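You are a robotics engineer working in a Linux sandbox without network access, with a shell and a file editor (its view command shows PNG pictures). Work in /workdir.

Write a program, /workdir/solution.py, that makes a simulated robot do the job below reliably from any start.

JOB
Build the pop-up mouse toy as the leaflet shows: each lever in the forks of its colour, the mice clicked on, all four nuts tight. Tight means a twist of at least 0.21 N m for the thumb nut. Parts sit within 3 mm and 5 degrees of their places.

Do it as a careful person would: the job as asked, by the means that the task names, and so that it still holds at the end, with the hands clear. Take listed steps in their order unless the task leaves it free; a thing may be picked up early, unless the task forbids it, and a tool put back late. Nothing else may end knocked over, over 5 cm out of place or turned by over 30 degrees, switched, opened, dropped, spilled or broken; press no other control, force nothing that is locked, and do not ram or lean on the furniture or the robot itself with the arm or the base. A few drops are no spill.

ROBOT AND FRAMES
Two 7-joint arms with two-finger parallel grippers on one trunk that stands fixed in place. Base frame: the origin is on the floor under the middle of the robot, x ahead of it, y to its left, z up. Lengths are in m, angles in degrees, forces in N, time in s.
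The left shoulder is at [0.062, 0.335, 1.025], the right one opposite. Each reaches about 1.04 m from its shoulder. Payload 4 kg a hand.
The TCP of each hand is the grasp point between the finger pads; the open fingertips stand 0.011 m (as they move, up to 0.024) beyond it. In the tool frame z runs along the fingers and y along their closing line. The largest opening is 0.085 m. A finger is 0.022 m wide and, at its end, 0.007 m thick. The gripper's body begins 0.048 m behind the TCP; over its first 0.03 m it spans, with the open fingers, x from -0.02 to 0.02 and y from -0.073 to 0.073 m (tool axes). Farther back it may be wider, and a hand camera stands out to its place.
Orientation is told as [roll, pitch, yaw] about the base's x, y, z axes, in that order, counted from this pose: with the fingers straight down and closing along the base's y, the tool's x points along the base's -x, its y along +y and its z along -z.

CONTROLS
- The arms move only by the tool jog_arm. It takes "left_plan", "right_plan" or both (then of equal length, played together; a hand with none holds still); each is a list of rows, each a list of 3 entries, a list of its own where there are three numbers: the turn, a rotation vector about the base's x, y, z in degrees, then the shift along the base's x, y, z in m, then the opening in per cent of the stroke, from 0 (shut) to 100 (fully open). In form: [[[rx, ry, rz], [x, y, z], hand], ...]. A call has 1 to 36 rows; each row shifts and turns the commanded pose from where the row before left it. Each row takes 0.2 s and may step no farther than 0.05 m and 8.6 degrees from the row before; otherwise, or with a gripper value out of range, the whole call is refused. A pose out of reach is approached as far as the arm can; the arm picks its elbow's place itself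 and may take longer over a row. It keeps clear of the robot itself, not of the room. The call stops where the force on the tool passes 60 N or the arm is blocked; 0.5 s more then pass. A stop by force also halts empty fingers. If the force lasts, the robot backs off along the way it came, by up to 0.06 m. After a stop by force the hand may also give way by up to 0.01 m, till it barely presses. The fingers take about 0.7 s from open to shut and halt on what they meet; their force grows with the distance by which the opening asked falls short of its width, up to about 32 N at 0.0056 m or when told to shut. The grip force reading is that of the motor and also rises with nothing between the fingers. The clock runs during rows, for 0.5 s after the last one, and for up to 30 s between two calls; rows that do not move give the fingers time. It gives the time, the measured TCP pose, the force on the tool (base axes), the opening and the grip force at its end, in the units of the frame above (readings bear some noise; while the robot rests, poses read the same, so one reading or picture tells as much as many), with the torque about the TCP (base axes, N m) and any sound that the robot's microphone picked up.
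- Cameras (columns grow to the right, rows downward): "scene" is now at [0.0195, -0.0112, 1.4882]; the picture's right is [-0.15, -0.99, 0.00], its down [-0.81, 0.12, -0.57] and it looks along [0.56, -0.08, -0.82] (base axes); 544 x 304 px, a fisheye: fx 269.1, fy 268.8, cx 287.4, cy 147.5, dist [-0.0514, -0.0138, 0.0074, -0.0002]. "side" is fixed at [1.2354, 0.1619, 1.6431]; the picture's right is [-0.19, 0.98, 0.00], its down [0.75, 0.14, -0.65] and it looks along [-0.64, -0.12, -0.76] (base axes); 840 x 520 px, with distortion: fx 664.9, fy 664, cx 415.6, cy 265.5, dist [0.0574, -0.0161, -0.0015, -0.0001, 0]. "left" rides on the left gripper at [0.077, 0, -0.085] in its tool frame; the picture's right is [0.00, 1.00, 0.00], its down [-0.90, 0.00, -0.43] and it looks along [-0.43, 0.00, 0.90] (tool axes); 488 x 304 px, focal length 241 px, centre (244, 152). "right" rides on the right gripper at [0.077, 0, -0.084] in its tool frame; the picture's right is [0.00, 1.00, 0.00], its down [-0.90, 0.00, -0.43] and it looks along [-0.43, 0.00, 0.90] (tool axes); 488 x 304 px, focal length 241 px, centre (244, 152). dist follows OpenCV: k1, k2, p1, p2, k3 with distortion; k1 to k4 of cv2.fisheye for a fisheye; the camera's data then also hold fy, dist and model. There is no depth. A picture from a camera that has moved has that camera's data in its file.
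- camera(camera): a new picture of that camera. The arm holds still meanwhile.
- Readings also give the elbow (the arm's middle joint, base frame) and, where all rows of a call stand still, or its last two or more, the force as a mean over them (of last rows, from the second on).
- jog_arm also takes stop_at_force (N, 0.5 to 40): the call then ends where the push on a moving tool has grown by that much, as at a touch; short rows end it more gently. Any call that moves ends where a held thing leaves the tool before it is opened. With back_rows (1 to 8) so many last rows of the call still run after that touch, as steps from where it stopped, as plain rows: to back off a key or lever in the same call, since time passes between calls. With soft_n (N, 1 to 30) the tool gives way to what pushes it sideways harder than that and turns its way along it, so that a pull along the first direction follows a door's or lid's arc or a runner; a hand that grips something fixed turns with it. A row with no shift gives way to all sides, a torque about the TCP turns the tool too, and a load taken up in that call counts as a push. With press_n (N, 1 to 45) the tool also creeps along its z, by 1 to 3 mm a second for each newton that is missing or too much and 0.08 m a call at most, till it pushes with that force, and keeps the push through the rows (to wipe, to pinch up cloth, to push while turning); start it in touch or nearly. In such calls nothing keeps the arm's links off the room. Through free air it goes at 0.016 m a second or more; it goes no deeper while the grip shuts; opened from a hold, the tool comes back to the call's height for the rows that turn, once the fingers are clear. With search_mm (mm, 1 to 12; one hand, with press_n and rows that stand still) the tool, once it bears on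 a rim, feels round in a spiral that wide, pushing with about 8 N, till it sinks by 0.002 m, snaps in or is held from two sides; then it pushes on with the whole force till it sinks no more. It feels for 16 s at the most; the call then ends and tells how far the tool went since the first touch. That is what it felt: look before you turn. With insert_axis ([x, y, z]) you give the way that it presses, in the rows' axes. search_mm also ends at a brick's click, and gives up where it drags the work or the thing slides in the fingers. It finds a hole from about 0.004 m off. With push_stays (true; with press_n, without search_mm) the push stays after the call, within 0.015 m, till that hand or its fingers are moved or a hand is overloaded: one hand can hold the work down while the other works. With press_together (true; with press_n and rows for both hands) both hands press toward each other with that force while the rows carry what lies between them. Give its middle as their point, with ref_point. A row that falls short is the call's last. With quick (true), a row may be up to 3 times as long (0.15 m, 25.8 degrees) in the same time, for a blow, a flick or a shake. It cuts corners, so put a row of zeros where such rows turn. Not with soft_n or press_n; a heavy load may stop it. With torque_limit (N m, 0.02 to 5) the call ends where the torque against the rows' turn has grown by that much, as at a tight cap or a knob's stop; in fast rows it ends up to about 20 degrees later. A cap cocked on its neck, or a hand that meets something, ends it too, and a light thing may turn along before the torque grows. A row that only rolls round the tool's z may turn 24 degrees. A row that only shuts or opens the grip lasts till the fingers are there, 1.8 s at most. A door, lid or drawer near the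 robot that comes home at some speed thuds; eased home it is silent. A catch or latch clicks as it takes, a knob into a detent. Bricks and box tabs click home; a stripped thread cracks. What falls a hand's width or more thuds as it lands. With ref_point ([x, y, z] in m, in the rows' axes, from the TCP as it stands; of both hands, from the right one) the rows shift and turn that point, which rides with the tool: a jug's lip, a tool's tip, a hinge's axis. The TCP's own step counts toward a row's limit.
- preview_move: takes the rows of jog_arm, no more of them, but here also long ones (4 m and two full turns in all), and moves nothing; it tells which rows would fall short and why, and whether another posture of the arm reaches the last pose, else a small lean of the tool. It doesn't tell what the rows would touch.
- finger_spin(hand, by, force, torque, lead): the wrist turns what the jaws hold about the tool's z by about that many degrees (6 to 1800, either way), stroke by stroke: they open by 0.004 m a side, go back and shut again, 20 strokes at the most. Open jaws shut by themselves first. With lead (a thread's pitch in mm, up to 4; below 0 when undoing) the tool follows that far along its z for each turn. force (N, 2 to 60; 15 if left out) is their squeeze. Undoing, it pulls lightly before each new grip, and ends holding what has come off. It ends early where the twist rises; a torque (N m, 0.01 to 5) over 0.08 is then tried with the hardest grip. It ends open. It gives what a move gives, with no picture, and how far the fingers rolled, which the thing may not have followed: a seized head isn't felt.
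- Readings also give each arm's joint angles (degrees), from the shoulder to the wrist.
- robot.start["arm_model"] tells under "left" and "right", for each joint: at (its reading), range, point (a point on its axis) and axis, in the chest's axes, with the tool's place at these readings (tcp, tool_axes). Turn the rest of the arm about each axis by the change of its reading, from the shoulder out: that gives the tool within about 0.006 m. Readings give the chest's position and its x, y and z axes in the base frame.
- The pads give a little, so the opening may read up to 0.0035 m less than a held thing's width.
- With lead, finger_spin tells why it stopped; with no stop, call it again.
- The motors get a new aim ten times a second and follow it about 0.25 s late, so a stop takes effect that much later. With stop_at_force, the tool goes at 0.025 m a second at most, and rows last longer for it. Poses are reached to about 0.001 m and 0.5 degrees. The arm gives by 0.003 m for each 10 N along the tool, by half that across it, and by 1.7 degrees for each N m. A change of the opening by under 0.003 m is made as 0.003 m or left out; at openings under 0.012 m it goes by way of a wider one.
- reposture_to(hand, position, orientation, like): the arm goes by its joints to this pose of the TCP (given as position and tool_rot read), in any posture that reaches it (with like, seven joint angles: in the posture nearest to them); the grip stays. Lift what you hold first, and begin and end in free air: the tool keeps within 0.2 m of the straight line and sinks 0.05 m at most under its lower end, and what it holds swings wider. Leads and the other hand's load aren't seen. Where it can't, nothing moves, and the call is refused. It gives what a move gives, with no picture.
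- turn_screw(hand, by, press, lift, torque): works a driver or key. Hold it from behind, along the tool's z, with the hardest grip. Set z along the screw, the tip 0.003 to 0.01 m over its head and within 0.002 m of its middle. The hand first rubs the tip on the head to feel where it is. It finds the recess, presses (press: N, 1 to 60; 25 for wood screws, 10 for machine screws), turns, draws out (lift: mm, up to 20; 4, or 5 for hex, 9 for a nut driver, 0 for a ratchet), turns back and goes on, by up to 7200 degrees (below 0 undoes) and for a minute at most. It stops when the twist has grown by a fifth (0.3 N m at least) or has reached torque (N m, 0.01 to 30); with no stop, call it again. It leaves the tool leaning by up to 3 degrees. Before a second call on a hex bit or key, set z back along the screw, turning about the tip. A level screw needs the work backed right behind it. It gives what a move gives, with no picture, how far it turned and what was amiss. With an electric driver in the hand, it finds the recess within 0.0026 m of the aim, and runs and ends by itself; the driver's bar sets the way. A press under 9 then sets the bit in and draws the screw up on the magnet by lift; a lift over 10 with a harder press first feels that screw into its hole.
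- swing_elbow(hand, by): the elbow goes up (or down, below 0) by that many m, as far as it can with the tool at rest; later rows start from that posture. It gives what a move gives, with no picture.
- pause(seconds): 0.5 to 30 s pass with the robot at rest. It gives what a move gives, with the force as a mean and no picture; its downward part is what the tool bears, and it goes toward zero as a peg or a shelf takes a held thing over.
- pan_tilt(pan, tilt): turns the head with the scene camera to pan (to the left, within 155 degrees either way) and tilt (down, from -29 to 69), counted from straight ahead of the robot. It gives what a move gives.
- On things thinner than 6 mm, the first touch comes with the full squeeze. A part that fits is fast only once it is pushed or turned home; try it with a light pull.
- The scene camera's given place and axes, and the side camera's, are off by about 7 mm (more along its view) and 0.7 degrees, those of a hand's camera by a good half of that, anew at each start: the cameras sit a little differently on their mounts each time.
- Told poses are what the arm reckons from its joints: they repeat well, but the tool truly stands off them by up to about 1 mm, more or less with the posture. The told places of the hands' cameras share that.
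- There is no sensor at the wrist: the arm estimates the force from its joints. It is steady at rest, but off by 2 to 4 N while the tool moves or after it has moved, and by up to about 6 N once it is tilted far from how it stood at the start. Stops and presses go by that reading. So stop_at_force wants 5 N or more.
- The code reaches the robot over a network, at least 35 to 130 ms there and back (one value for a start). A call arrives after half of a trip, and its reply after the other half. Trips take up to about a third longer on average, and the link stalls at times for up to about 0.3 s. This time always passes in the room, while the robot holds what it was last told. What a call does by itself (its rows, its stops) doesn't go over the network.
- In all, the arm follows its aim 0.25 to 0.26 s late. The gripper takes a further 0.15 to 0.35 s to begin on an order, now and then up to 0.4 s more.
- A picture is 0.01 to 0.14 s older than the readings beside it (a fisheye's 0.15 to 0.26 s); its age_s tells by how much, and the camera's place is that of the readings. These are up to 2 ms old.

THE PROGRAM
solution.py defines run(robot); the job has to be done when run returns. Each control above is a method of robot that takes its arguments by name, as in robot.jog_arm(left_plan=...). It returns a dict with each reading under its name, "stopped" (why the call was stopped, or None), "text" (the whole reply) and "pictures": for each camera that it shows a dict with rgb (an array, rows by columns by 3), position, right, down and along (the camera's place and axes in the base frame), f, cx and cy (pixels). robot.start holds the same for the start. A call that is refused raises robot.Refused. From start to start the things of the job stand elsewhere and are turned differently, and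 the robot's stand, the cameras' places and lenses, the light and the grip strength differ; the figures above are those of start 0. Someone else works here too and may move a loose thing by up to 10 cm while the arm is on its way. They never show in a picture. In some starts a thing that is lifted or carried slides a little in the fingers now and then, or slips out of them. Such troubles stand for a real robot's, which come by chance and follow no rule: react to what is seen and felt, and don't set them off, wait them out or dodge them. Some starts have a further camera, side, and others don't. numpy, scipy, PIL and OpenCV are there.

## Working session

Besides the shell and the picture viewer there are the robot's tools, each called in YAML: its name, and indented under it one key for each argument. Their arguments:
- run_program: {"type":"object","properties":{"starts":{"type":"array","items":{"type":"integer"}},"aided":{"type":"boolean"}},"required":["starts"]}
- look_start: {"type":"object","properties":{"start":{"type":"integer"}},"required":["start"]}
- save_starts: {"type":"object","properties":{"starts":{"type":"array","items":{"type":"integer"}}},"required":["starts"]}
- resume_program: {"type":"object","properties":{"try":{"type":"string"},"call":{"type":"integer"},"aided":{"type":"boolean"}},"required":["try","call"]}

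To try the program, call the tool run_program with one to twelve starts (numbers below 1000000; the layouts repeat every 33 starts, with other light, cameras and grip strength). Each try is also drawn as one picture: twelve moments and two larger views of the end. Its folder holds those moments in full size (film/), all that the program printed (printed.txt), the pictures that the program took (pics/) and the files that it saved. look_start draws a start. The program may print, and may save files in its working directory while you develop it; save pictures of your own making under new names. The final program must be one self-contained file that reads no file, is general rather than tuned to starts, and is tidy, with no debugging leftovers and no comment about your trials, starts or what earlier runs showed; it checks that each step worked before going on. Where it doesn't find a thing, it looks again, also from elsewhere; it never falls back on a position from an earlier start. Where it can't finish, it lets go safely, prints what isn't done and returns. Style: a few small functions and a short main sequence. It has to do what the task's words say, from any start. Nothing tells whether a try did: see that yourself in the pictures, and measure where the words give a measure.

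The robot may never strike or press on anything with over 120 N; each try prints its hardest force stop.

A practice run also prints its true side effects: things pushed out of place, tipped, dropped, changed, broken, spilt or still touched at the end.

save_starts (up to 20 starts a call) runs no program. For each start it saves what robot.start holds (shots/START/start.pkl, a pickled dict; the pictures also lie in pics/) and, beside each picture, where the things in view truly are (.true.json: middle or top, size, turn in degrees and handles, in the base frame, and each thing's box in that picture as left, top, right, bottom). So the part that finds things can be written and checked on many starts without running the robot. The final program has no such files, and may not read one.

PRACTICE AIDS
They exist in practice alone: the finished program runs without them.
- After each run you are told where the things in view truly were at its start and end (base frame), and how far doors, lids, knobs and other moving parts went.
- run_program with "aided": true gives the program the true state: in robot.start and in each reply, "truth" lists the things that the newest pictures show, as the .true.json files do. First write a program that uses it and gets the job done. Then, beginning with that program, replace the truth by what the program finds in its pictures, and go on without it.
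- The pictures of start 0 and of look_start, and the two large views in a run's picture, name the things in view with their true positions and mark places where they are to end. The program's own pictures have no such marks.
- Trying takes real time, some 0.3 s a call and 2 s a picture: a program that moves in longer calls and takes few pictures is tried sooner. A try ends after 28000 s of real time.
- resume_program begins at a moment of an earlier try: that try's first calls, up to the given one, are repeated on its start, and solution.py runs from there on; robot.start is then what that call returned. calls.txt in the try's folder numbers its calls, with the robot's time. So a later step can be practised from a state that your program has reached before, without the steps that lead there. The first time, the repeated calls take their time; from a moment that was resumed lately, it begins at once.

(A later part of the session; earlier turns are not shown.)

```bash
cd /workdir && ls && wc -l src/* && cat dev/build.sh && cat src/a_geom.py src/b_parts.py
```

```text
__pycache__
dev
pics
runs
shots
solution.py
src
start0
  170 src/a_geom.py
  194 src/b_parts.py
  159 src/c_vision.py
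  170 src/d_find.py
  158 src/e_arm.py
  166 src/f_bench.py
  303 src/g_job.py
 1320 total
#!/bin/bash
# build.sh [final | RUNDIR CALL] [extra.py]
cd /workdir; cat src/[a-z]_*.py > solution.py
if [ "$1" != final ]; then
  cat dev/hooks.py >> solution.py
  if [ -n "$2" ]; then python -c "
import pickle,base64,sys
rec,sts=pickle.load(open('$1/rec.pkl','rb')); lk={e[1]:e for e in rec if e[0]=='look'}
st=(*sts[$2],None) if $2 in sts else (lk[$2][5],None,(lk[$2][2],lk[$2][3],lk[$2][4],lk[$2][6],lk[$2][7]))
print('RESUME=',base64.b64encode(pickle.dumps(st)))" >> solution.py; else echo 'RESUME=None' >> solution.py; fi
  [ -n "$3" ] && cat $3 >> solution.py
fi
python -m py_compile solution.py && wc -l solution.py
from collections import namedtuple
from functools import lru_cache
from itertools import islice, product

import cv2
import numpy as np
from scipy.spatial import ConvexHull, cKDTree
from scipy.spatial.transform import Rotation

# ---------------------------------------------------------------- geometry
MM = 0.001
UP = np.array([0.0, 0.0, 1.0])
norm = np.linalg.norm


def pose(at=(0, 0, 0), **turns):
    """A 4x4 pose; the turns x=, y=, z= (degrees) follow each other about its own axes."""
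    T = np.eye(4)
    T[:3, 3] = at
    if turns:
        T[:3, :3] = Rotation.from_euler("".join(turns).upper(), [list(turns.values())], degrees=True).as_matrix()[0]
    return T


def mm(*values):
    return np.array(values, float) * MM


def inv(T):
    return np.linalg.inv(T)


def moved(T, points):
    return np.asarray(points) @ T[:3, :3].T + T[:3, 3]


def shifted(T, by):
    return pose(by) @ T


def turned(T, rotation_vector, about):
    D = pose(about)
    D[:3, :3] = Rotation.from_rotvec(rotation_vector, degrees=True).as_matrix()
    return D @ shifted(T, -np.asarray(about))


def turn_between(A, B):
    return Rotation.from_matrix(B[:3, :3] @ A[:3, :3].T).as_rotvec(degrees=True)


def unit(v):
    return v / (norm(v, axis=-1, keepdims=True) + 1e-12)


def dot(a, b):
    return (a * b).sum(-1)


def heading(v):
    return np.degrees(np.arctan2(v[..., 1], v[..., 0]))


def wrap(degrees):
    return (degrees + 180) % 360 - 180


def angle(a, b):
    return np.degrees(np.arccos(np.clip(dot(unit(a), unit(b)), -1, 1)))


def box(xs, ys, zs):
    return np.array(list(product(xs, ys, zs)), float) * MM


def lathe(profile, at=(0, 0, 0), sides=24, **turns):
    """The points of a turned solid; the profile holds (radius, height) in mm."""
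    a = np.arange(sides) * 2 * np.pi / sides
    rings = [np.c_[r * np.cos(a), r * np.sin(a), np.full(sides, z)] for r, z in profile]
    return moved(pose(mm(*at), **turns), np.vstack(rings) * MM)


def spot(radius, at, proud=0.06, **turns):
    """A painted disc or the mouth of a hole, lying in a face."""
    return lathe([(radius, -0.3), (radius, proud)], at, 16, **turns)


def ball(radius, at):
    return lathe([(radius * np.cos(a), radius * np.sin(a)) for a in (-1.2, -0.6, 0, 0.6, 1.2)], at, 10)


class Solid:
    """A union of convex hulls."""

    def __init__(self, *pieces):
        self.hulls = [ConvexHull(points) for points in pieces]
        planes = [np.unique(h.equations.round(7), axis=0) for h in self.hulls]
        self.planes = np.vstack(planes)
        self.first = np.cumsum([0] + [len(p) for p in planes[:-1]])
        self.corners = np.vstack(pieces)
        self.middle = (self.corners.min(0) + self.corners.max(0)) / 2
        self.radius = norm(self.corners - self.middle, axis=1).max()

    def distance(self, points):
        """Roughly how far the points lie outside."""
        d = points @ self.planes[:, :3].T + self.planes[:, 3]
        return np.maximum.reduceat(d, self.first, axis=1).min(1)

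    def hides(self, eye, points, margin=0.3 * MM):
        """Whether the solid lies between the eye and each point."""
        length = norm(points - eye, axis=1, keepdims=True)
        rays = (points - eye) / length
        hidden = norm(np.cross(rays, self.middle - eye), axis=1) < self.radius
        rate = (rays[hidden] @ self.planes[:, :3].T + 1e-9).astype(np.float32)
        t = -(self.planes[:, :3] @ eye + self.planes[:, 3]).astype(np.float32) / rate
        enter = np.maximum.reduceat(np.where(rate < 0, t, 0), self.first, axis=1)
        leave = np.minimum.reduceat(np.where(rate > 0, t, 9), self.first, axis=1)
        hidden[hidden] = (np.minimum(leave, length[hidden] - margin) - enter > 0.1 * MM).any(1)
        return hidden


class Shape(Solid):
    """Coloured convex pieces, with points along their edges and on their faces."""

    def __init__(self, *pieces, pitch=1.5 * MM):
        super().__init__(*(points for _, points in pieces))
        rows = [row for hull in self.hulls for row in self.edge_points(hull, pitch)]
        point, along, n1, n2 = map(np.array, zip(*rows))
        bend = (n1 * n2).sum(1, keepdims=True)
        bare = np.ones(len(point), bool)
        for a, b in ((n1, n2), (n2, n1)):
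            bare &= self.distance(point + 3e-5 * (a - unit(b - bend * a))) > 0
        self.point, self.along, self.n1, self.n2 = (a[bare] for a in (point, along, n1, n2))
        self.sharp = bend[bare, 0] < 0.75
        rows = [(c, *row) for (c, _), hull in zip(pieces, self.hulls) for row in self.face_points(hull, 2 * pitch)]
        colour, skin, normal = map(np.array, zip(*rows))
        bare = self.distance(skin + 3e-5 * normal) > 0
        self.colour, self.skin, self.normal = colour[bare], skin[bare], normal[bare]
        self.cloud = np.vstack([self.skin, self.point[self.sharp]])

    @staticmethod
    def edge_points(hull, pitch):
        for i, k in product(range(len(hull.simplices)), range(3)):
            j = hull.neighbors[i, k]
            n1, n2 = hull.equations[i, :3], hull.equations[j, :3]
            if j > i and n1 @ n2 < 0.9999:
                a, b = hull.points[np.delete(hull.simplices[i], k)]
                count = int(np.ceil(norm(b - a) / pitch - 0.3))
                for t in (np.arange(count) + 0.5) / max(count, 1):
                    yield a + t * (b - a), unit(b - a), n1, n2

    @staticmethod
    def face_points(hull, pitch):
        a, b, c = hull.points[hull.simplices].transpose(1, 0, 2)
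        area = np.cumsum(norm(np.cross(b - a, c - a), axis=1))
        count = max(int(hull.area / pitch ** 2), 24)
        k = np.searchsorted(area, (np.arange(count) + 0.5) / count * area[-1])
        weights = np.random.default_rng(0).dirichlet((1, 1, 1), count)
        return zip(np.einsum("nk,nkd->nd", weights, hull.points[hull.simplices[k]]), hull.equations[k, :3])

    def edges(self, eye):
        """The indices of the edge points seen from the eye."""
        sight = unit(eye - self.point)
        f1, f2 = (sight * self.n1).sum(1), (sight * self.n2).sum(1)
        seen = np.flatnonzero(((f1 > 0) != (f2 > 0)) | (self.sharp & (f1 > 0)))
        return seen[~self.hides(eye, self.point[seen])]

    def faces(self, eye):
        """The indices of the face points seen from the eye."""
        seen = np.flatnonzero((unit(eye - self.skin) * self.normal).sum(1) > 0.3)
        return seen[~self.hides(eye, self.skin[seen])]


# ---------------------------------------------------------------- the things, in mm
TABLE = 0.750
ROWS = {"red": 69, "green": 23, "blue": -23, "white": -69}
STUDS = list(product((50, -18), (104, -104)))


def base_shape():
    pieces = [("wood", box((-68.7, 68.7), (-119.7, 119.7), (0, 14))), ("wood", box((16, 28), (-84, 84), (14, 29))),
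              ("wood", box((-68, -62), (-84, 84), (14, 22.5)))]
    pieces += [("", lathe([(4, 14), (4, 89), (3, 90)], (u, v, 0), 16)) for u, v in STUDS]
    horn = [(11, 31), (11, 43.2), (6.9, 43.2), (3.4, 38), (3.4, 31)]
    for (colour, row), side in product(ROWS.items(), (-1, 1)):
        faces = (row + 7.2 * side, row + 14 * side)
        pieces.append((colour, box((-54, -32), faces, (14, 31))))
        pieces += [(colour, np.array([mm(-43 + end * u, v, z) for v in faces for u, z in horn])) for end in (-1, 1)]
    return Shape(*pieces, pitch=2.5 * MM)


def lever_shape(colour):
    paw = "dark" if colour == "white" else "white"
    toes = [(paw, spot(2.75, (u, side * v, 9))) for side in (-1, 1) for u, v in ((-46.1, 9.15), (-40.5, 3.45))]
    return Shape(("wood", box((-62, 80), (-6, 6), (-5, 5))), (colour, box((-62, -32), (-17, 17), (5, 9))),
                 ("wood", lathe([(3, -13), (3, 13)], sides=12, x=90)), ("wood", lathe([(6, 5), (6, 17)], (65, 0, 0))),
                 ("wood", lathe([(3.5, 17), (3.5, 25), (2.3, 27)], (65, 0, 0), 16)),
                 (paw, spot(5.8, (-51.7, 0, 9))), *toes, pitch=2 * MM)


MOUSE_BODY = ("grey", lathe([(11, 0), (11, 10), (10.4, 14), (8.5, 18), (5.6, 22), (2.3, 25)]))


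def mouse_shape():
    pieces = [MOUSE_BODY, ("pink", ball(2.1, (0, 0, 25.4))), ("", spot(5.3, (0, 0, 0), x=180))]
    for side in (-1, 1):
        pieces += [("pink", lathe([(4.4, -0.85), (4.4, 0.85)], (3.7, side * 7.1, 18.2), 12, z=-14 * side, y=90)),
                   ("dark", ball(1.3, (-6.6, side * 3.6, 18.5)))]
    return Shape(*pieces, pitch=1.2 * MM)


def spacer_shape():
    return Shape(("wood", lathe([(10, -28), (10, 28)])), ("dark", spot(5, (0, 0, 28))),
                 ("dark", spot(5, (0, 0, -28), x=180)))


def board_shape():
    return Shape(("yellow", box((-48, 48), (-120, 120), (0, 8))),
                 *[("", lathe([(17.85, 7.7), (17.85, 8.06)], (0, v, 0), 40)) for v in ROWS.values()],
                 *[("", spot(4.65, (u - 16, v, 8))) for u, v in STUDS], pitch=2.5 * MM)


def nut_shape():
    lobes = [("dark", lathe([(3.5, -7.5), (3.5, 7.5)], moved(pose(z=a), [11, 0, 0]), 12)) for a in range(0, 360, 45)]
    ends = [piece for z, x in ((7.5, 0), (-7.5, 180)) for piece in
            (("brass", spot(6.2, (0, 0, z), x=x)), ("dark", spot(4, (0, 0, z), 0.12, x=x)))]
    return Shape(("dark", lathe([(12.5, -7.5), (12.5, 7.5)], sides=16)), *lobes, *ends, pitch=1.2 * MM)


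def tray_shape(*fittings):
    rims = [box((s * 141, s * 145), (-135, 135), (0, 13)) for s in (-1, 1)]
    rims += [box((-145, 145), (s * 131, s * 135), (0, 13)) for s in (-1, 1)]
    return Shape(("teal", box((-142, 142), (-132, 132), (0, 5))), *[("wood", p) for p in (*rims, *fittings)], pitch=4 * MM)


def fingertip(gap):
    """How far the fingertips stand beyond the TCP at this opening (mm)."""
    return np.interp(gap, (0, 25, 40, 60, 85), (24, 24, 22.5, 19, 11))


@lru_cache(None)
def finger_solid(gap):
    g, tip = gap / 2, fingertip(gap)
    pad = np.vstack([box((-7.5, 7.5), (g, g + 7), [tip]), box((-11, 11), (g, g + 7.5), (tip - 38, tip - 4))])
    back = np.vstack([box((-8, 8), (g + 1, g + 13), (tip - 38, tip - 16)), box((-8, 8), [g + 7.5], [tip - 9])])
    links = np.vstack([box((-20, 20), (g - 4, g + 20), [tip - 39]), box((-20, 20), (min(g, 20), max(g + 32, 62)), (tip - 52, -75))])
    return Solid(*[piece * [1, side, 1] for piece in (pad, back, links) for side in (-1, 1)])


@lru_cache(None)
def hand_solid(gap):
    return Solid(*[hull.points for hull in finger_solid(gap).hulls], box((-31, 31), (-43, 43), (-100, -48)),
                 lathe([(40, -100), (48, -330)], sides=12), box((30, 99), (-15, 15), (-117, -78)),
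                 box((-58, -30), (-18, 18), (-126, -79)), box((20, 75), (-48, 48), (-200, -140)))


def hand(at, yaw, lean=0):
    """The tool pointing down; at yaw 180 its camera is on the far side, and a lean lifts the camera."""
    return pose(at, z=yaw, y=180 + lean)


Hold = namedtuple("Hold", "pose width rough")


def grips(width, places, yaws, leans=(0,), depths=(4,), asides=(0,), rise=0.1, rough=0, lying=False):
    """Holds whose fingertips go so deep past a place in the part (mm). A rough one serves only to move it into the open."""
    return [Hold(pose(mm(*place), y=-90 * lying) @ hand(mm(0, 0, rise * abs(lean)), yaw, lean) @ pose(mm(aside, 0, depth - fingertip(width))),
                 width, rough and rough + (depths[0] - depth) / 2 + abs(aside) / 4)
            for place, yaw, lean, depth, aside in product(places, yaws, leans, depths, asides)]


def circle(step, end=360, start=0, **turns):
    return [pose(z=a, **turns) for a in np.arange(start, end, step)]


class Kind:
    """A sort of thing: its shape, the ways it may rest, poses of it that look much alike, and how to grip it."""

    def __init__(self, name, shape, rests, twins=(), lift=0.0, tilt=0.2, sketch=None, holds=()):
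        self.name, self.shape, self.sketch, self.tilt = name, shape, sketch or shape, tilt
        self.holds, self.tools = holds, np.array([hold.pose for hold in holds])
        self.twins = [pose(shape.middle) @ T @ pose(-shape.middle) for T in twins]
        self.rests = [self.resting(T, (0, 0, TABLE + lift * MM)) for T in rests]

    def resting(self, T, place):
        """The pose with the attitude of T in which the thing rests on this place."""
        return shifted(T, place - np.r_[moved(T, self.shape.middle)[:2], moved(T, self.shape.corners)[:, 2].min()])


LEANS, AROUND = range(-40, 41, 10), range(0, 360, 15)
BASE = Kind("base", base_shape(), circle(4), holds=grips(28, [(-43, 23, 35), (-43, -23, 35)], (0, 180), range(-20, 21, 10), rise=0))
LEVERS = [Kind(f"{colour} lever", lever_shape(colour), circle(6), [pose(x=a) for a in range(-60, 61, 20)], lift=10, tilt=6,
               holds=grips(12, [(u, 0, 1) for u in (30, 40, 50, 58, 65)], (0, 180), LEANS, rise=0.11)
               + grips(12, [(65, 0, 11)], AROUND, LEANS, rough=1))
          for colour in ROWS]
MOUSE = Kind("mouse", mouse_shape(), [pose()] + circle(20, y=97), circle(24), lift=2.5, tilt=5, sketch=Shape(MOUSE_BODY),
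             holds=grips(22, [(0, 0, 6.5)], AROUND, range(-50, 51, 10), rise=0.09)
             + grips(22, [(0, 0, 6.5)], AROUND, (-30, 0, 30), (4, 0), (-4, 4), rough=1)
             + grips(22, [(0, 0, 7)], (0, 180), LEANS, (4, 2, 0, -2), rough=1, lying=True)
             + grips(27, [(0, 0, 13.7)], (90, 270), LEANS, (5, 3), (0, -3.5, 3.5), rough=2, lying=True))
SPACER = Kind("spacer", spacer_shape(), [pose()] + circle(10, 180, y=90), lift=2.5, tilt=1,
              holds=grips(20, [(0, 0, 10)], range(0, 360, 30), range(-50, 51, 10), rise=0)
              + grips(20, [(0, 0, z) for z in (-15, 0, 15)], (0, 180), LEANS, (4, 2, 0, -2), rough=1, lying=True)
              + grips(56, [(0, 0, 0)], (90, 270), LEANS, (4,), (0, -4, 4), rough=2, lying=True))
BOARD = Kind("board", board_shape(), circle(4, 180), lift=21, tilt=0.5,
             holds=grips(33, [(u, v, 5) for u in (-31.5, 31.5) for v in (-23, 23)], (90, 270)))
NUT = Kind("nut", nut_shape(), [pose()], circle(11.25, 45), lift=2.5, tilt=6,
           holds=grips(29, [(0, 0, 0)], AROUND, LEANS, rise=0.05)
           + grips(29, [(0, 0, 0)], AROUND, range(-50, 51, 10), (4, 1), rough=1))
RACK = Kind("lever tray", tray_shape(*[box((u - 4, u + 4), (-120, 120), (5, 14)) for u in (10, 100)]), circle(3, 31, -30))
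TRAY = Kind("spacer tray", tray_shape(*[lathe([(3, 5), (3, 21)], (-20, v, 0), 8) for v in (-96, -32, 32, 96)]), circle(3, 31, -30))
LEAFLET = Kind("leaflet", Shape(("white", moved(pose(y=30), box((0, 1), (-214, 214), (1, 9)))), pitch=6 * MM), circle(2, 31, -30))
LEAFLET_ROOM = Shape(("", np.vstack([box((0, 320), (-226, 226), [0]), box([160], (-226, 226), [277])])), pitch=6 * MM)


class Thing:
    def __init__(self, kind, T, score=0.0):
        self.kind, self.shape, self.pose, self.score = kind, kind.shape, T, score

    @property
    def middle(self):
        return moved(self.pose, self.shape.middle)

    @property
    def cloud(self):
        return moved(self.pose, self.shape.cloud)

    def distance(self, points):
        return self.shape.distance(moved(inv(self.pose), np.atleast_2d(points)))


class FingerOutline:
    """Edges of the open fingers that the hand's own camera sees, in the tool frame."""
    LINES = [[9.91, -49.02, 7.09, 9.96, -43.93, 6.92], [7.36, -42.54, 10.19, -5.19, -42.54, 10.22],
             [-11.36, -42.55, 6.45, -11.46, -42.54, -25.34], [11.06, -43.16, 4.17, 11.19, -43.06, -25.89],
             [11.06, -48.11, 5.33, 11.06, -48.35, -24.02], [10.97, -48.32, -27.69, 10.86, -44.66, -27.51],
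             [11.61, -49.8, 0.05, 11.86, -55.3, -4.99], [7.56, -54.24, -12.83, 7.03, -54.72, -24.96],
             [25.71, -34.86, -33.13, 25.13, -34.06, -29.96], [13.15, -43.37, -30.69, 13.13, -43.45, -34.27],
             [19.74, -38.04, -30.86, 18.11, -41.43, -31.22], [11.52, -68.22, -34.57, 10.48, -70.75, -33.17]]

    def __init__(self):
        ends = np.reshape(self.LINES, (-1, 2, 3)) * MM
        a, b = np.vstack([ends, ends * [1, -1, 1]]).transpose(1, 0, 2)
        self.point = np.linspace(a, b, 7).reshape(-1, 3)
        self.along = np.tile(unit(b - a), (7, 1))

    def edges(self, eye):
        return np.arange(len(self.point))


class Seat:
    """Where a part belongs on the base. Entry is the height over it at which they meet (mm); lean limits the hand."""

    def __init__(self, name, kind, place, entry, lean, turns=360, on=None):
        self.name, self.kind, self.pose, self.entry, self.lean = name, kind, pose(mm(*place)), entry * MM, lean
        self.turns, self.on = circle(turns), on


CORNERS = dict(zip(("rear left", "rear right", "front left", "front right"), STUDS))
FORKS = [Seat(kind.name, kind, (-43, v, 34), 14, 31) for kind, v in zip(LEVERS, ROWS.values())]
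STEPS = [FORKS,
         [Seat(f"mouse on the {fork.name}", MOUSE, (22, v, 51), 10, 21, on=fork) for fork, v in zip(FORKS, ROWS.values())],
         [Seat(f"{corner} spacer", SPACER, (u, v, 42), 76, 21, 15) for corner, (u, v) in CORNERS.items()],
         [Seat("cheese board", BOARD, (16, 0, 70), 20, 3, 180)],
         [Seat(f"{corner} nut", NUT, (u, v, 85.5), 12, 3, 15) for corner, (u, v) in CORNERS.items()]]
```

```bash
cd /workdir && cat src/c_vision.py
```

```text
# ---------------------------------------------------------------- seeing
# Hue (degrees), saturation and brightness of each colour.
COLOURS = {"red": ((-15, 17), (0.4, 2), (0.25, 2)), "green": ((84, 140), (0.25, 2), (0.2, 2)),
           "blue": ((198, 240), (0.28, 2), (0.25, 2)), "white": (None, (-1, 0.17), (0.66, 2)),
           "grey": (None, (-1, 0.2), (0.3, 0.93)), "dark": (None, (-1, 2), (-1, 0.45)),
           "pink": ((-45, 16), (0.12, 0.5), (0.4, 2)), "wood": ((22, 62), (0.2, 0.66), (0.4, 2)),
           "yellow": ((43, 70), (0.2, 2), (0.5, 2)), "teal": ((150, 195), (0.13, 0.55), (0.2, 2)),
           "brass": ((20, 65), (0.15, 2), (0.35, 2))}


def ramp(value, limits, width):
    return np.clip(np.minimum(value - limits[0], limits[1] - value) / width + 0.5, 0, 1)


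def sample(image, pixels):
    if not pixels.size:
        return np.zeros(pixels.shape[:-1] + image.shape[2:])
    flat = pixels.reshape(-1, pixels.shape[-2], 2).astype(np.float32)
    return cv2.remap(image, flat, None, cv2.INTER_LINEAR).reshape(pixels.shape[:-1] + image.shape[2:])


def camera_frame(picture):
    T = pose(picture["position"])
    T[:3, :3] = Rotation.from_matrix(np.array([picture[k] for k in ("right", "down", "along")]).T).as_matrix()
    return T


class View:
    """A picture of a hand's camera: its colours, its edges, and the pixels that the hand leaves free."""

    def __init__(self, picture, frame, gains=(1, 1, 1), tool=None, gap=None):
        self.rgb = picture["rgb"].astype(np.float32)
        self.frame, self.eye = frame, frame[:3, 3]
        self.f, self.centre = picture["f"], np.array([picture["cx"], picture["cy"]]) - 0.5
        fine = cv2.GaussianBlur(cv2.resize(self.rgb, None, fx=2, fy=2, interpolation=cv2.INTER_CUBIC), (0, 0), 1)
        gx, gy = cv2.Sobel(fine, -1, 1, 0) / 4, cv2.Sobel(fine, -1, 0, 1) / 4
        self.tensor = np.dstack([(gx * gx).mean(2), (gx * gy).mean(2), (gy * gy).mean(2)])
        balanced = np.minimum(cv2.GaussianBlur(self.rgb, (0, 0), 0.6) * gains / 255, min(gains))
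        self.hsv = cv2.cvtColor(balanced.astype(np.float32), cv2.COLOR_RGB2HSV)
        self.maps = {}
        self.inside = np.pad(np.ones(np.subtract(self.rgb.shape[:2], 4), np.float32), 2)
        self.free, self.tool, self.fingers = self.inside.copy(), tool, tool is not None and finger_solid(gap)
        for hull in self.fingers.hulls if self.fingers else ():
            cv2.fillConvexPoly(self.free, cv2.convexHull(self.project(moved(tool, hull.points)).round().astype(np.int32)), 0)
        self.free = cv2.erode(self.free, np.ones((3, 3)))

    def project(self, points):
        local = (points - self.eye) @ self.frame[:3, :3]
        return local[..., :2] / np.maximum(local[..., 2:], 0.01) * self.f + self.centre

    def sees(self, points):
        return sample(self.free, self.project(np.atleast_2d(points))) > 0.5

    def colour(self, name):
        if name not in self.maps:
            hue, saturation, brightness = COLOURS[name]
            h, s, v = cv2.split(self.hsv)
            self.maps[name] = ramp(s, saturation, 0.08) * ramp(v, brightness, 0.15)
            if hue:
                self.maps[name] *= ramp(wrap(h - np.mean(hue)) + np.mean(hue), hue, 6).astype(np.float32)
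        return self.maps[name]

    def lines(self):
        """The directions of the edges, in the table's axes, as three pictures."""
        if "lines" not in self.maps:
            xx, xy, yy = cv2.split(cv2.resize(self.tensor, None, fx=0.5, fy=0.5, interpolation=cv2.INTER_AREA))
            (a, b), (c, d) = unit(self.frame[:2, :2]).tolist()
            parts = (a * a * xx + 2 * a * b * xy + b * b * yy, a * c * xx + (a * d + b * c) * xy + b * d * yy,
                     c * c * xx + 2 * c * d * xy + d * d * yy)
            self.maps["lines"] = [cv2.GaussianBlur(part / (xx + yy + 40), (0, 0), 0.6) for part in parts]
        return self.maps["lines"]

    def strength(self, pixels, normals):
        """How strong an edge lies across each normal."""
        xx, xy, yy = np.moveaxis(sample(self.tensor, pixels * 2 + 0.5), -1, 0)
        nx, ny = normals[..., 0], normals[..., 1]
        across = xx * nx * nx + 2 * xy * nx * ny + yy * ny * ny
        return np.sqrt(np.maximum(across - 1.5 * (xx + yy - across), 0))

    def nearest_edges(self, pixels, normals, reach):
        """The way along each normal to the likeliest edge, and the trust in it."""
        steps = np.arange(-reach - 1, reach + 1.01, 0.25)
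        g = self.strength(pixels[:, None] + steps[:, None] * normals[:, None], normals[:, None])
        mid = g[:, 1:-1]
        merit = (mid > g[:, :-2]) * (mid >= g[:, 2:]) * mid / (mid + 10) * np.exp(-0.85 * (steps[1:-1] / reach) ** 2)
        k = merit.argmax(1)
        a, b, c = (g[np.arange(len(g)), k + i] for i in range(3))
        way = steps[k + 1] + 0.25 * np.clip(0.5 * (a - c) / (a - 2 * b + c - 1e-6), -1, 1)
        return way, (merit.max(1) > 0) * b ** 2 / (b ** 2 + 36)

    def bare(self, points, others):
        """Which points neither the fingers nor other things hide."""
        def hidden(solid, T, among):
            return solid.hides(moved(inv(T), self.eye), moved(inv(T), points[among]))

        bare = (sample(self.inside, self.project(points)) > 0.5) & (points[:, 2] > TABLE + 0.5 * MM)
        doubt = bare & ~self.sees(points)
        if self.fingers and doubt.any():
            bare[doubt] = ~hidden(self.fingers, self.tool, doubt)
        for thing in others:
            bare[bare] = ~hidden(thing.shape, thing.pose, bare)
        return bare

    def outline(self, shape, T, others=()):
        """The edge points of a shape that show in this view, with their normals in the picture."""
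        k = shape.edges(moved(inv(T), self.eye))
        k = k[self.bare(moved(T, shape.point[k]), others)]
        points = moved(T, shape.point[k])
        tangent = unit(self.project(points + 1e-4 * shape.along[k] @ T[:3, :3].T) - self.project(points))
        return points, tangent[:, ::-1] * [1, -1]


def fit(shape, T, views, spread, others=(), reaches=(4, 2.5, 1.5, 1.2), about=None, axes=np.eye(3)):
    """Slides a shape onto the edges in the views; spread is the trust in T (mm and degrees, by axis)."""
    about = moved(T, shape.middle) if about is None else about
    scale = np.kron(np.diag([MM, np.pi / 180]), axes) * np.array(spread, float)
    start, x = T, np.zeros(6)
    for reach in reaches:
        rows, ways, trusts = [], [], []
        for view in views:
            points, normals = view.outline(shape, T, others)
            pixels = view.project(points)
            way, trust = view.nearest_edges(pixels, normals, reach)
            depth = (points - view.eye) @ view.frame[:3, 2]
            pull = np.c_[normals * view.f, -((pixels - view.centre) * normals).sum(1)] @ view.frame[:3, :3].T / depth[:, None]
            rows.append(np.c_[pull, np.cross(points - about - scale[:3] @ x, pull)] @ scale)
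            ways.append(way)
            trusts.append(trust)
        J, way, trust = map(np.concatenate, (rows, ways, trusts))
        step = np.zeros(6)
        for _ in range(4):
            w = trust / (1 + ((way - J @ step) / (0.35 * reach)) ** 2)
            step = np.linalg.solve((J.T * w) @ J + np.eye(6), (J.T * w) @ way - x)
        x += step
        T = shifted(turned(start, np.degrees(scale[3:] @ x), about), scale[:3] @ x)
    return T


def calibrate(pictures, tools):
    """How the camera truly sits against its told place, and its white balance, both from the open fingers."""
    mounts = [inv(tool) @ camera_frame(p) for p, tool in zip(pictures, tools)]
    mount = pose(np.mean(mounts, 0)[:3, 3])
    mount[:3, :3] = Rotation.from_matrix(np.mean(mounts, 0)[:3, :3]).as_matrix()
    dim = np.median([np.sqrt(np.minimum(p["rgb"].max(2), 130) / 130) * 255 for p in pictures], 0)
    view = View(dict(pictures[0], rgb=np.dstack([dim] * 3)), tools[0] @ mount)
    fingers = FingerOutline()
    points, normals = view.outline(fingers, tools[0])
    shifts = box(*[np.arange(-9, 9.1, 0.75)] * 3)
    g = view.strength(view.project(points + shifts[:, None]), normals)
    shift = shifts[(g / (g + 15)).mean(1).argmax()]
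    T = fit(fingers, shifted(tools[0], shift), [view], (9, 9, 9, 0.8, 0.8, 0.8), reaches=(3, 2, 1.5, 1.5), about=view.eye)
    flanks = view.project(moved(T, box([11], (-45.5, 45.5), range(-22, 0, 2))))
    grey = np.median([sample(p["rgb"].astype(np.float32), flanks) for p in pictures], (0, 1))
    return inv(mount) @ inv(T) @ view.frame @ BIAS, np.array([1.04, 1.01, 0.95]) * grey.mean() / grey


BIAS = pose(mm(0, -1.3, -0.5))
```

```bash
cd /workdir && cat src/d_find.py src/e_arm.py
```

```text
# ---------------------------------------------------------------- finding
SURE = 0.48  # the likeness from which a thing counts as seen


def screens(things, shape, T, views):
    """The things that may hide a part of this shape in the views."""
    sights = np.vstack([np.linspace(moved(T, shape.middle), view.eye, 20) for view in views])
    return [t for t in things if t.kind not in (RACK, TRAY, LEAFLET) and t.distance(sights).min() < shape.radius + 0.01]


def facing(views, point, count=4):
    """The nearest views that show a point."""
    return sorted((v for v in views if v.sees(point)[0]), key=lambda v: norm(v.eye - point))[:count]


def likeness(shape, T, views, others=(), nudges=np.eye(4)[None]):
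    """How well edges and colours bear out a shape at T, for each small nudge of it (0 to 1)."""
    def pixels(points):
        return view.project(np.einsum("nij,pj->npi", nudges[:, :3, :3], points, optimize=True) + nudges[:, None, :3, 3])

    edges, colours = [], {}
    for view in views:
        points, normals = view.outline(shape, T, others)
        every = len(points) // 400 + 1
        g = view.strength(pixels(points[::every]), normals[::every])
        edges.append(g / (g + 7))
        k = shape.faces(moved(inv(T), view.eye))
        k = k[view.bare(moved(T, shape.skin[k]), others)]
        for name in set(shape.colour[k]) - {""}:
            points = moved(T, shape.skin[k][shape.colour[k] == name])
            colours.setdefault(name, []).append(sample(view.colour(name), pixels(points[::len(points) // 100 + 1])))
    if not colours:
        return np.zeros(len(nudges))
    colours = [np.hstack(c) for c in colours.values()]
    weights = [c.shape[1] ** 0.5 for c in colours]
    edges = np.hstack(edges)
    return 0.6 * edges.sum(1) / (edges.shape[1] + 5) + 0.4 * np.average([c.mean(1) for c in colours], 0, weights)


def shake(shape, T, views, spread, others=(), scales=(1, 0.6, 0.3), count=150):
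    """The best of many poses around T, and its likeness."""
    dice = np.random.default_rng(0)
    for scale in scales:
        x = dice.normal(size=(count, 6)) * spread * scale
        x[0] = 0
        about = moved(T, shape.middle)
        nudges = np.tile(np.eye(4), (count, 1, 1))
        nudges[:, :3, :3] = Rotation.from_rotvec(x[:, 3:], degrees=True).as_matrix()
        nudges[:, :3, 3] = about + x[:, :3] * MM - nudges[:, :3, :3] @ about
        scores = likeness(shape, T, views, others, nudges)
        T = nudges[scores.argmax()] @ T
    return scores.max(), T


def best(scored, count):
    return [T for _, T in sorted(scored, key=lambda pair: -pair[0])[:count]]


def settle(kind, guesses, views, others=(), play=3.0, lift=None):
    """The thing that the views show near one of the guessed poses; play and lift say how far off it may be (mm)."""
    shape = kind.shape
    lift = min(kind.tilt + 0.7, 3) if lift is None else lift
    spread = np.array([play, play, lift, kind.tilt, kind.tilt, min(np.degrees(play * MM / shape.radius), 8)])
    guesses = best([shake(shape, T, views, spread, others) for T in guesses], 3)
    if kind.twins:
        guesses = best([shake(shape, T @ twin, views, spread, others, (0.3,), 40) for T in guesses for twin in kind.twins], 4)
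        guesses = [shake(shape, T, views, spread, others, (0.6, 0.3))[1] for T in guesses]
    fits = [fit(shape, T, views, 2 * spread, others, (*wide, 2.5, 1.5, 1.5, 1.2)) for T in guesses for wide in ((), (6, 4))]
    return max((Thing(kind, T, likeness(shape, T, views, others)[0]) for T in fits), key=lambda thing: thing.score)


class Map:
    """The views laid over each other on level planes above the table."""
    LEVEL = 6 * MM

    def __init__(self, views, low, high):
        self.views, self.low, self.high, self.layers = views, np.array(low), np.array(high), {}

    def layer(self, name, level, cell):
        """A colour's share in each cell, or with name 0 to 2 a part of the tensor of the edges."""
        if (name, level, cell) not in self.layers:
            if cell > 2:
                fine = self.layer(name, level, 2)
                layer = cv2.resize(fine, None, fx=2 / cell, fy=2 / cell, interpolation=cv2.INTER_AREA)
            else:
                total, count = np.zeros((2, *((self.high - self.low) / (2 * MM)).astype(int)), np.float32)
                for view in self.views:
                    to_table = np.array([[0, 2 * MM, self.low[0] + MM], [2 * MM, 0, self.low[1] + MM], [0, 0, TABLE + level * self.LEVEL]])
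                    lens = np.array([[view.f, 0, view.centre[0]], [0, view.f, view.centre[1]], [0, 0, 1]])
                    H = lens @ view.frame[:3, :3].T @ (to_table - np.outer(view.eye, [0, 0, 1]))
                    free, image = (cv2.warpPerspective(a, H, total.shape[::-1], flags=cv2.INTER_LINEAR | cv2.WARP_INVERSE_MAP)
                                   for a in (view.free, view.colour(name) if name in COLOURS else view.lines()[name]))
                    total += free * image
                    count += free
                layer = total / (count + 0.3)
            self.layers[name, level, cell] = layer
        return self.layers[name, level, cell]

    @staticmethod
    def marks(shape, T):
        """The traits by which a resting shape shows from above, each a list of (layer, place, weight)."""
        eye = moved(inv(T), UP * 99)
        k = shape.faces(eye)
        skin, names = moved(T, shape.skin[k]), shape.colour[k]
        traits = {}
        for name in set(names) - {""}:
            points = skin[names == name][::(names == name).sum() // 25 + 1]
            traits[name] = [(name, p, 1 / len(points)) for p in points]
        k = shape.edges(eye)
        points, along = moved(T, shape.point[k]), unit(shape.along[k] @ T[:3, :3].T)
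        lengthwise = np.abs(along @ T[:3, 1]) < 0.7
        for way in (True, False):
            chosen = np.flatnonzero(lengthwise == way)[::(lengthwise == way).sum() // 24 + 1]
            traits[way] = [(i, p, w / len(chosen)) for p, (x, y, _) in zip(points[chosen], along[chosen])
                           for i, w in enumerate((y * y - 0.3, -2 * x * y, x * x - 0.3))]
        halo = (points + np.multiply.outer((-7 * MM, 7 * MM), np.cross(along, UP))).reshape(-1, 3)
        gap, nearest = cKDTree(skin[:, :2]).query(halo[:, :2])
        for name in set(names) & {"dark", "grey", "yellow", *ROWS}:
            out = halo[(gap > 5 * MM) & (names[nearest] == name)]
            out = out[::len(out) // 16 + 1]
            traits[name] += [(name, p, -0.8 / len(out)) for p in out]
        return list(traits.values())

    def response(self, trait, cell):
        total = np.zeros_like(self.layer(0, 1, cell))
        for name, p, weight in trait:
            layer = self.layer(name, round((p[2] - TABLE) / self.LEVEL), cell)
            i, j = np.round(p[:2] / (cell * MM)).astype(int)
            rows, columns = (slice(max(-d, 0), max(n - max(d, 0), 0)) for d, n in zip((i, j), total.shape))
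            total[rows, columns] += np.float32(weight) * layer[rows.start + i:rows.stop + i, columns.start + j:columns.stop + j]
        return np.log(np.maximum(total, 0) + 0.04)

    def hints(self, kind, count):
        """Sets of poses at which a thing of this kind may be, the likeliest first."""
        cell = 2 if kind.shape.radius < 0.05 else 4
        scores = np.exp([np.mean([self.response(t, cell) for t in self.marks(kind.sketch, T)], 0) for T in kind.rests])
        top = scores.max(0)
        for _ in range(count):
            i, j = np.unravel_index(top.argmax(), top.shape)
            at = np.r_[self.low + (np.array([i, j]) + 0.5) * cell * MM, 0]
            yield [shifted(kind.rests[k], at) for k in np.argsort(-scores[:, i, j])[:None if kind is MOUSE else 3]]
            cv2.circle(top, (int(j), int(i)), int(18 / cell), 0, -1)

    def find(self, kind, count, known, earlier=()):
        """Up to count things of a kind that are not among the known ones."""
        def taken(T, among):
            core = moved(T, kind.shape.hulls[0].points.mean(0))
            return any(other.distance(core)[0] < 1.5 * MM for other in among)

        found = []
        hints = (guesses for guesses in self.hints(kind, 30) if not taken(guesses[0], known))
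        for guesses in [[T] for T in earlier] + list(islice(hints, count + 3 if count > 1 else 2)):
            middle = moved(guesses[0], kind.shape.middle)
            views = facing(self.views, middle)
            if views:
                found.append(settle(kind, guesses, views, screens(known, kind.shape, guesses[0], views)))
        things = []
        for thing in sorted(found, key=lambda thing: -thing.score):
            if thing.score > SURE and not taken(thing.pose, known + things):
                things.append(thing)
        return things[:count]

    def clutter(self, known):
        """Points over whatever else lies on the table."""
        other = 1 - np.maximum(self.layer("wood", 2, 4), self.layer("teal", 2, 4)) > 0.75
        cells = np.argwhere(cv2.morphologyEx(other.astype(np.uint8), cv2.MORPH_OPEN, np.ones((12, 12))))
        points = np.c_[self.low + (cells + 0.5) * 4 * MM, np.full(len(cells), TABLE + 0.03)]
        return points[cKDTree(np.vstack([t.cloud[:, :2] for t in known])).query(points[:, :2])[0] > 0.012]


# ---------------------------------------------------------------- the arms
class Mishap(Exception):
    """A step went wrong; a new try may mend it."""


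class Arm:
    UPPER, FORE, WRIST, REACH = 0.421, 0.3145, 0.3095, 0.726
    OVERHEAD = TABLE + 0.11  # nothing but the leaflet stands this high

    def __init__(self, robot, side):
        self.robot, self.side, self.sign = robot, side, 1 if side == "left" else -1
        self.shoulder = np.array([0.061, 0.332 * self.sign, 1.025])
        self.home = hand((0.40, 0.56 * self.sign, 1.0), 180 + 25 * self.sign)
        self.reading = robot.start
        self.aim, self.opening = self.tool, 85
        self.fix, self.gains = None, None
        self.held, self.hold, self.origin, self.width = None, None, None, 0

    @property
    def tool(self):
        roll, pitch, yaw = self.reading[f"{self.side}_tool_rot"]
        return pose(self.reading[f"{self.side}_position"], z=yaw, y=pitch, x=roll) @ pose(y=180)

    @property
    def gap(self):
        return self.reading[f"{self.side}_finger_gap"] / MM

    def effort(self, T, lift=0.04):
        """How awkward each of these tool poses is; endless if it, or the pose so much higher, is out of reach."""
        x, z = T[..., :3, 0], T[..., :3, 2]
        wrist = T[..., :3, 3] - self.WRIST * z - self.shoulder
        span, raised = norm(wrist, axis=-1), norm(wrist + lift * UP, axis=-1)
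        side = unit(np.cross(UP, wrist))
        bend = np.arccos(np.clip((span ** 2 + self.FORE ** 2 - self.UPPER ** 2) / (2 * span * self.FORE), -1, 1))[..., None]
        forearm = np.cos(bend) * unit(wrist) + np.sin(bend) * np.cross(side, unit(wrist))
        hinge = unit(np.cross(forearm, z))
        q5, q6 = angle(hinge, side), angle(forearm, z)
        q7, lean = angle(x, np.cross(z, hinge)), angle(z, -UP)
        twist = np.abs(wrap(heading(self.upright(T)) - heading(wrist)))
        easy = (span > 0.28) & (raised < self.REACH) & (q5 < 95) & (q6 > 12) & (q6 < 112) & (np.maximum(q7, twist) < 160)
        cost = (lean / 22) ** 2 + (q5 / 60) ** 2 + (q7 / 120) ** 4 + np.maximum(raised - 0.70, 0) / 0.015
        return np.where(easy, cost, np.inf)

    @staticmethod
    def upright(T):
        """The tool's x once the tool is swung to point straight down."""
        x, z = T[..., :3, 0], T[..., :3, 2]
        return x + x[..., 2:] / (1.000001 - z[..., 2:]) * (z - UP)

    def split(self, T):
        """A pose as place, swing from the vertical and twist, the last counted without passing the wrist's stop."""
        swing = unit(np.cross(-UP, T[:3, 2])) * angle(-UP, T[:3, 2])
        bearing = heading(T[:3, 3] - self.WRIST * T[:3, 2] - self.shoulder)
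        return np.r_[T[:3, 3], swing, bearing + wrap(heading(self.upright(T)) - bearing)]

    def between(self, A, B):
        a, b = self.split(A), self.split(B)
        count = int(max(norm(b[:3] - a[:3]) / 0.008, norm(b[3:] - a[3:]) / 1.3)) + 2
        return [turned(hand(v[:3], v[6] + 180), v[3:6], v[:3]) for v in np.linspace(a, b, count)[1:]]

    def lowest(self, T):
        points = hand_solid(round(self.opening or self.gap)).corners
        if self.held:
            points = np.vstack([points, moved(inv(self.hold), self.held.shape.corners)])
        return moved(T, points)[:, 2].min()

    def aloft(self, T):
        """The pose raised clear of the table's things."""
        return self.raised(T, max(self.OVERHEAD - self.lowest(T), 0))

    def raised(self, T, by):
        """The pose so much higher, and drawn in if it is then out of reach."""
        T = shifted(T, UP * by)
        wrist = T[:3, 3] - self.WRIST * T[:3, 2] - self.shoulder
        excess = max(norm(wrist[:2]) - np.sqrt(self.REACH ** 2 - wrist[2] ** 2), 0)
        return shifted(T, -excess * unit(wrist * [1, 1, 0]))

    def call(self, control, **options):
        self.reading = getattr(self.robot, control)(**options)
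        if self.held:
            self.held.pose = self.tool @ inv(self.hold)
        return self.reading["stopped"]

    def follow(self, legs, step=0.047, rest=0, **options):
        """Runs along chains of poses; gives the reason if the arm stopped on the way."""
        rows, percent = [], round(self.opening / 0.85, 1)
        for leg in legs:
            for T, after in zip(leg, leg[1:] + [None]):
                if after is None or norm((after - self.aim)[:3, 3]) > step or norm(turn_between(self.aim, after)) > 8.2:
                    count = int(max(norm((T - self.aim)[:3, 3]) / step, norm(turn_between(self.aim, T)) / 8.2) - 1e-6) + 1
                    for left in range(count, 0, -1):
                        turn, shift = (turn_between(self.aim, T) / left).round(1), ((T - self.aim)[:3, 3] / left).round(4)
                        self.aim = shifted(turned(self.aim, turn, self.aim[:3, 3]), shift)
                        rows.append([turn.tolist(), shift.tolist(), percent])
        rows += [[[0, 0, 0], [0, 0, 0], percent]] * rest
        stopped = None
        while rows and not stopped:
            stopped = self.call("jog_arm", **{f"{self.side}_plan": rows[:36]}, **options)
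            rows = rows[36:]
        off, turn = (self.tool - self.aim)[:3, 3], turn_between(self.aim, self.tool)
        if stopped or "press_n" in options or norm(off) > 0.004 or norm(turn) > 2.5:
            self.aim = self.tool
        elif not options:
            self.aim = shifted(turned(self.aim, 0.4 * turn, self.aim[:3, 3]), 0.4 * off)
        return stopped

    def move(self, T, **options):
        return self.follow([self.between(self.aim, T)], **options)

    def travel(self, T):
        """Goes to a pose over the tops of the things."""
        start, end = self.aloft(self.aim), self.aloft(T)
        legs = [self.between(self.aim, start), [self.aloft(P) for P in self.between(start, end)], self.between(end, T)]
        stopped = self.follow(legs, rest=1)
        if stopped or norm((self.tool - T)[:3, 3]) > 0.005 or norm(turn_between(self.tool, T)) > 3:
            raise Mishap(stopped or f"the {self.side} arm fell short")

    def rise(self, by):
        return self.move(self.raised(self.aim, by), step=0.02, rest=1)

    def set_opening(self, opening):
        self.opening = min(opening, 85)
        self.follow([], rest=3)

    def straighten(self):
        """Goes home by the joints, elbow up."""
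        self.move(self.aloft(self.aim))
        self.call("reposture_to", hand=self.side, position=self.home[:3, 3].tolist(), orientation=[0, 0, 25 * self.sign - 180 * self.sign],
                  like=[-34 * self.sign, 20, 0, 90, 0, 70, 0])
        self.aim = self.tool

    def park(self):
        if norm((self.aim - self.home)[:3, 3]) > 0.01:
            self.travel(self.home)

    def picture(self):
        return self.robot.camera(camera=self.side)["pictures"][self.side]

    def view(self, picture, tool):
        return View(picture, camera_frame(picture) @ self.fix, self.gains, tool, round(self.gap))

    def look(self):
        return self.view(self.picture(), self.tool)

    def sweep(self):
        """Views from above of this arm's half of the table."""
        self.opening, pictures, tools = 85, [], []
        for row, x in enumerate((0.42, 0.58, 0.74)):
            for y in (0.5, 0.3, 0.1)[::(-1) ** row]:
                self.travel(hand((x, y * self.sign, 0.97), 180, 25))
                pictures.append(self.picture())
                tools.append(self.tool)
        self.park()
        if self.fix is None:
            self.fix, self.gains = calibrate(pictures, tools)
        return [self.view(picture, tool) for picture, tool in zip(pictures, tools)]
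```

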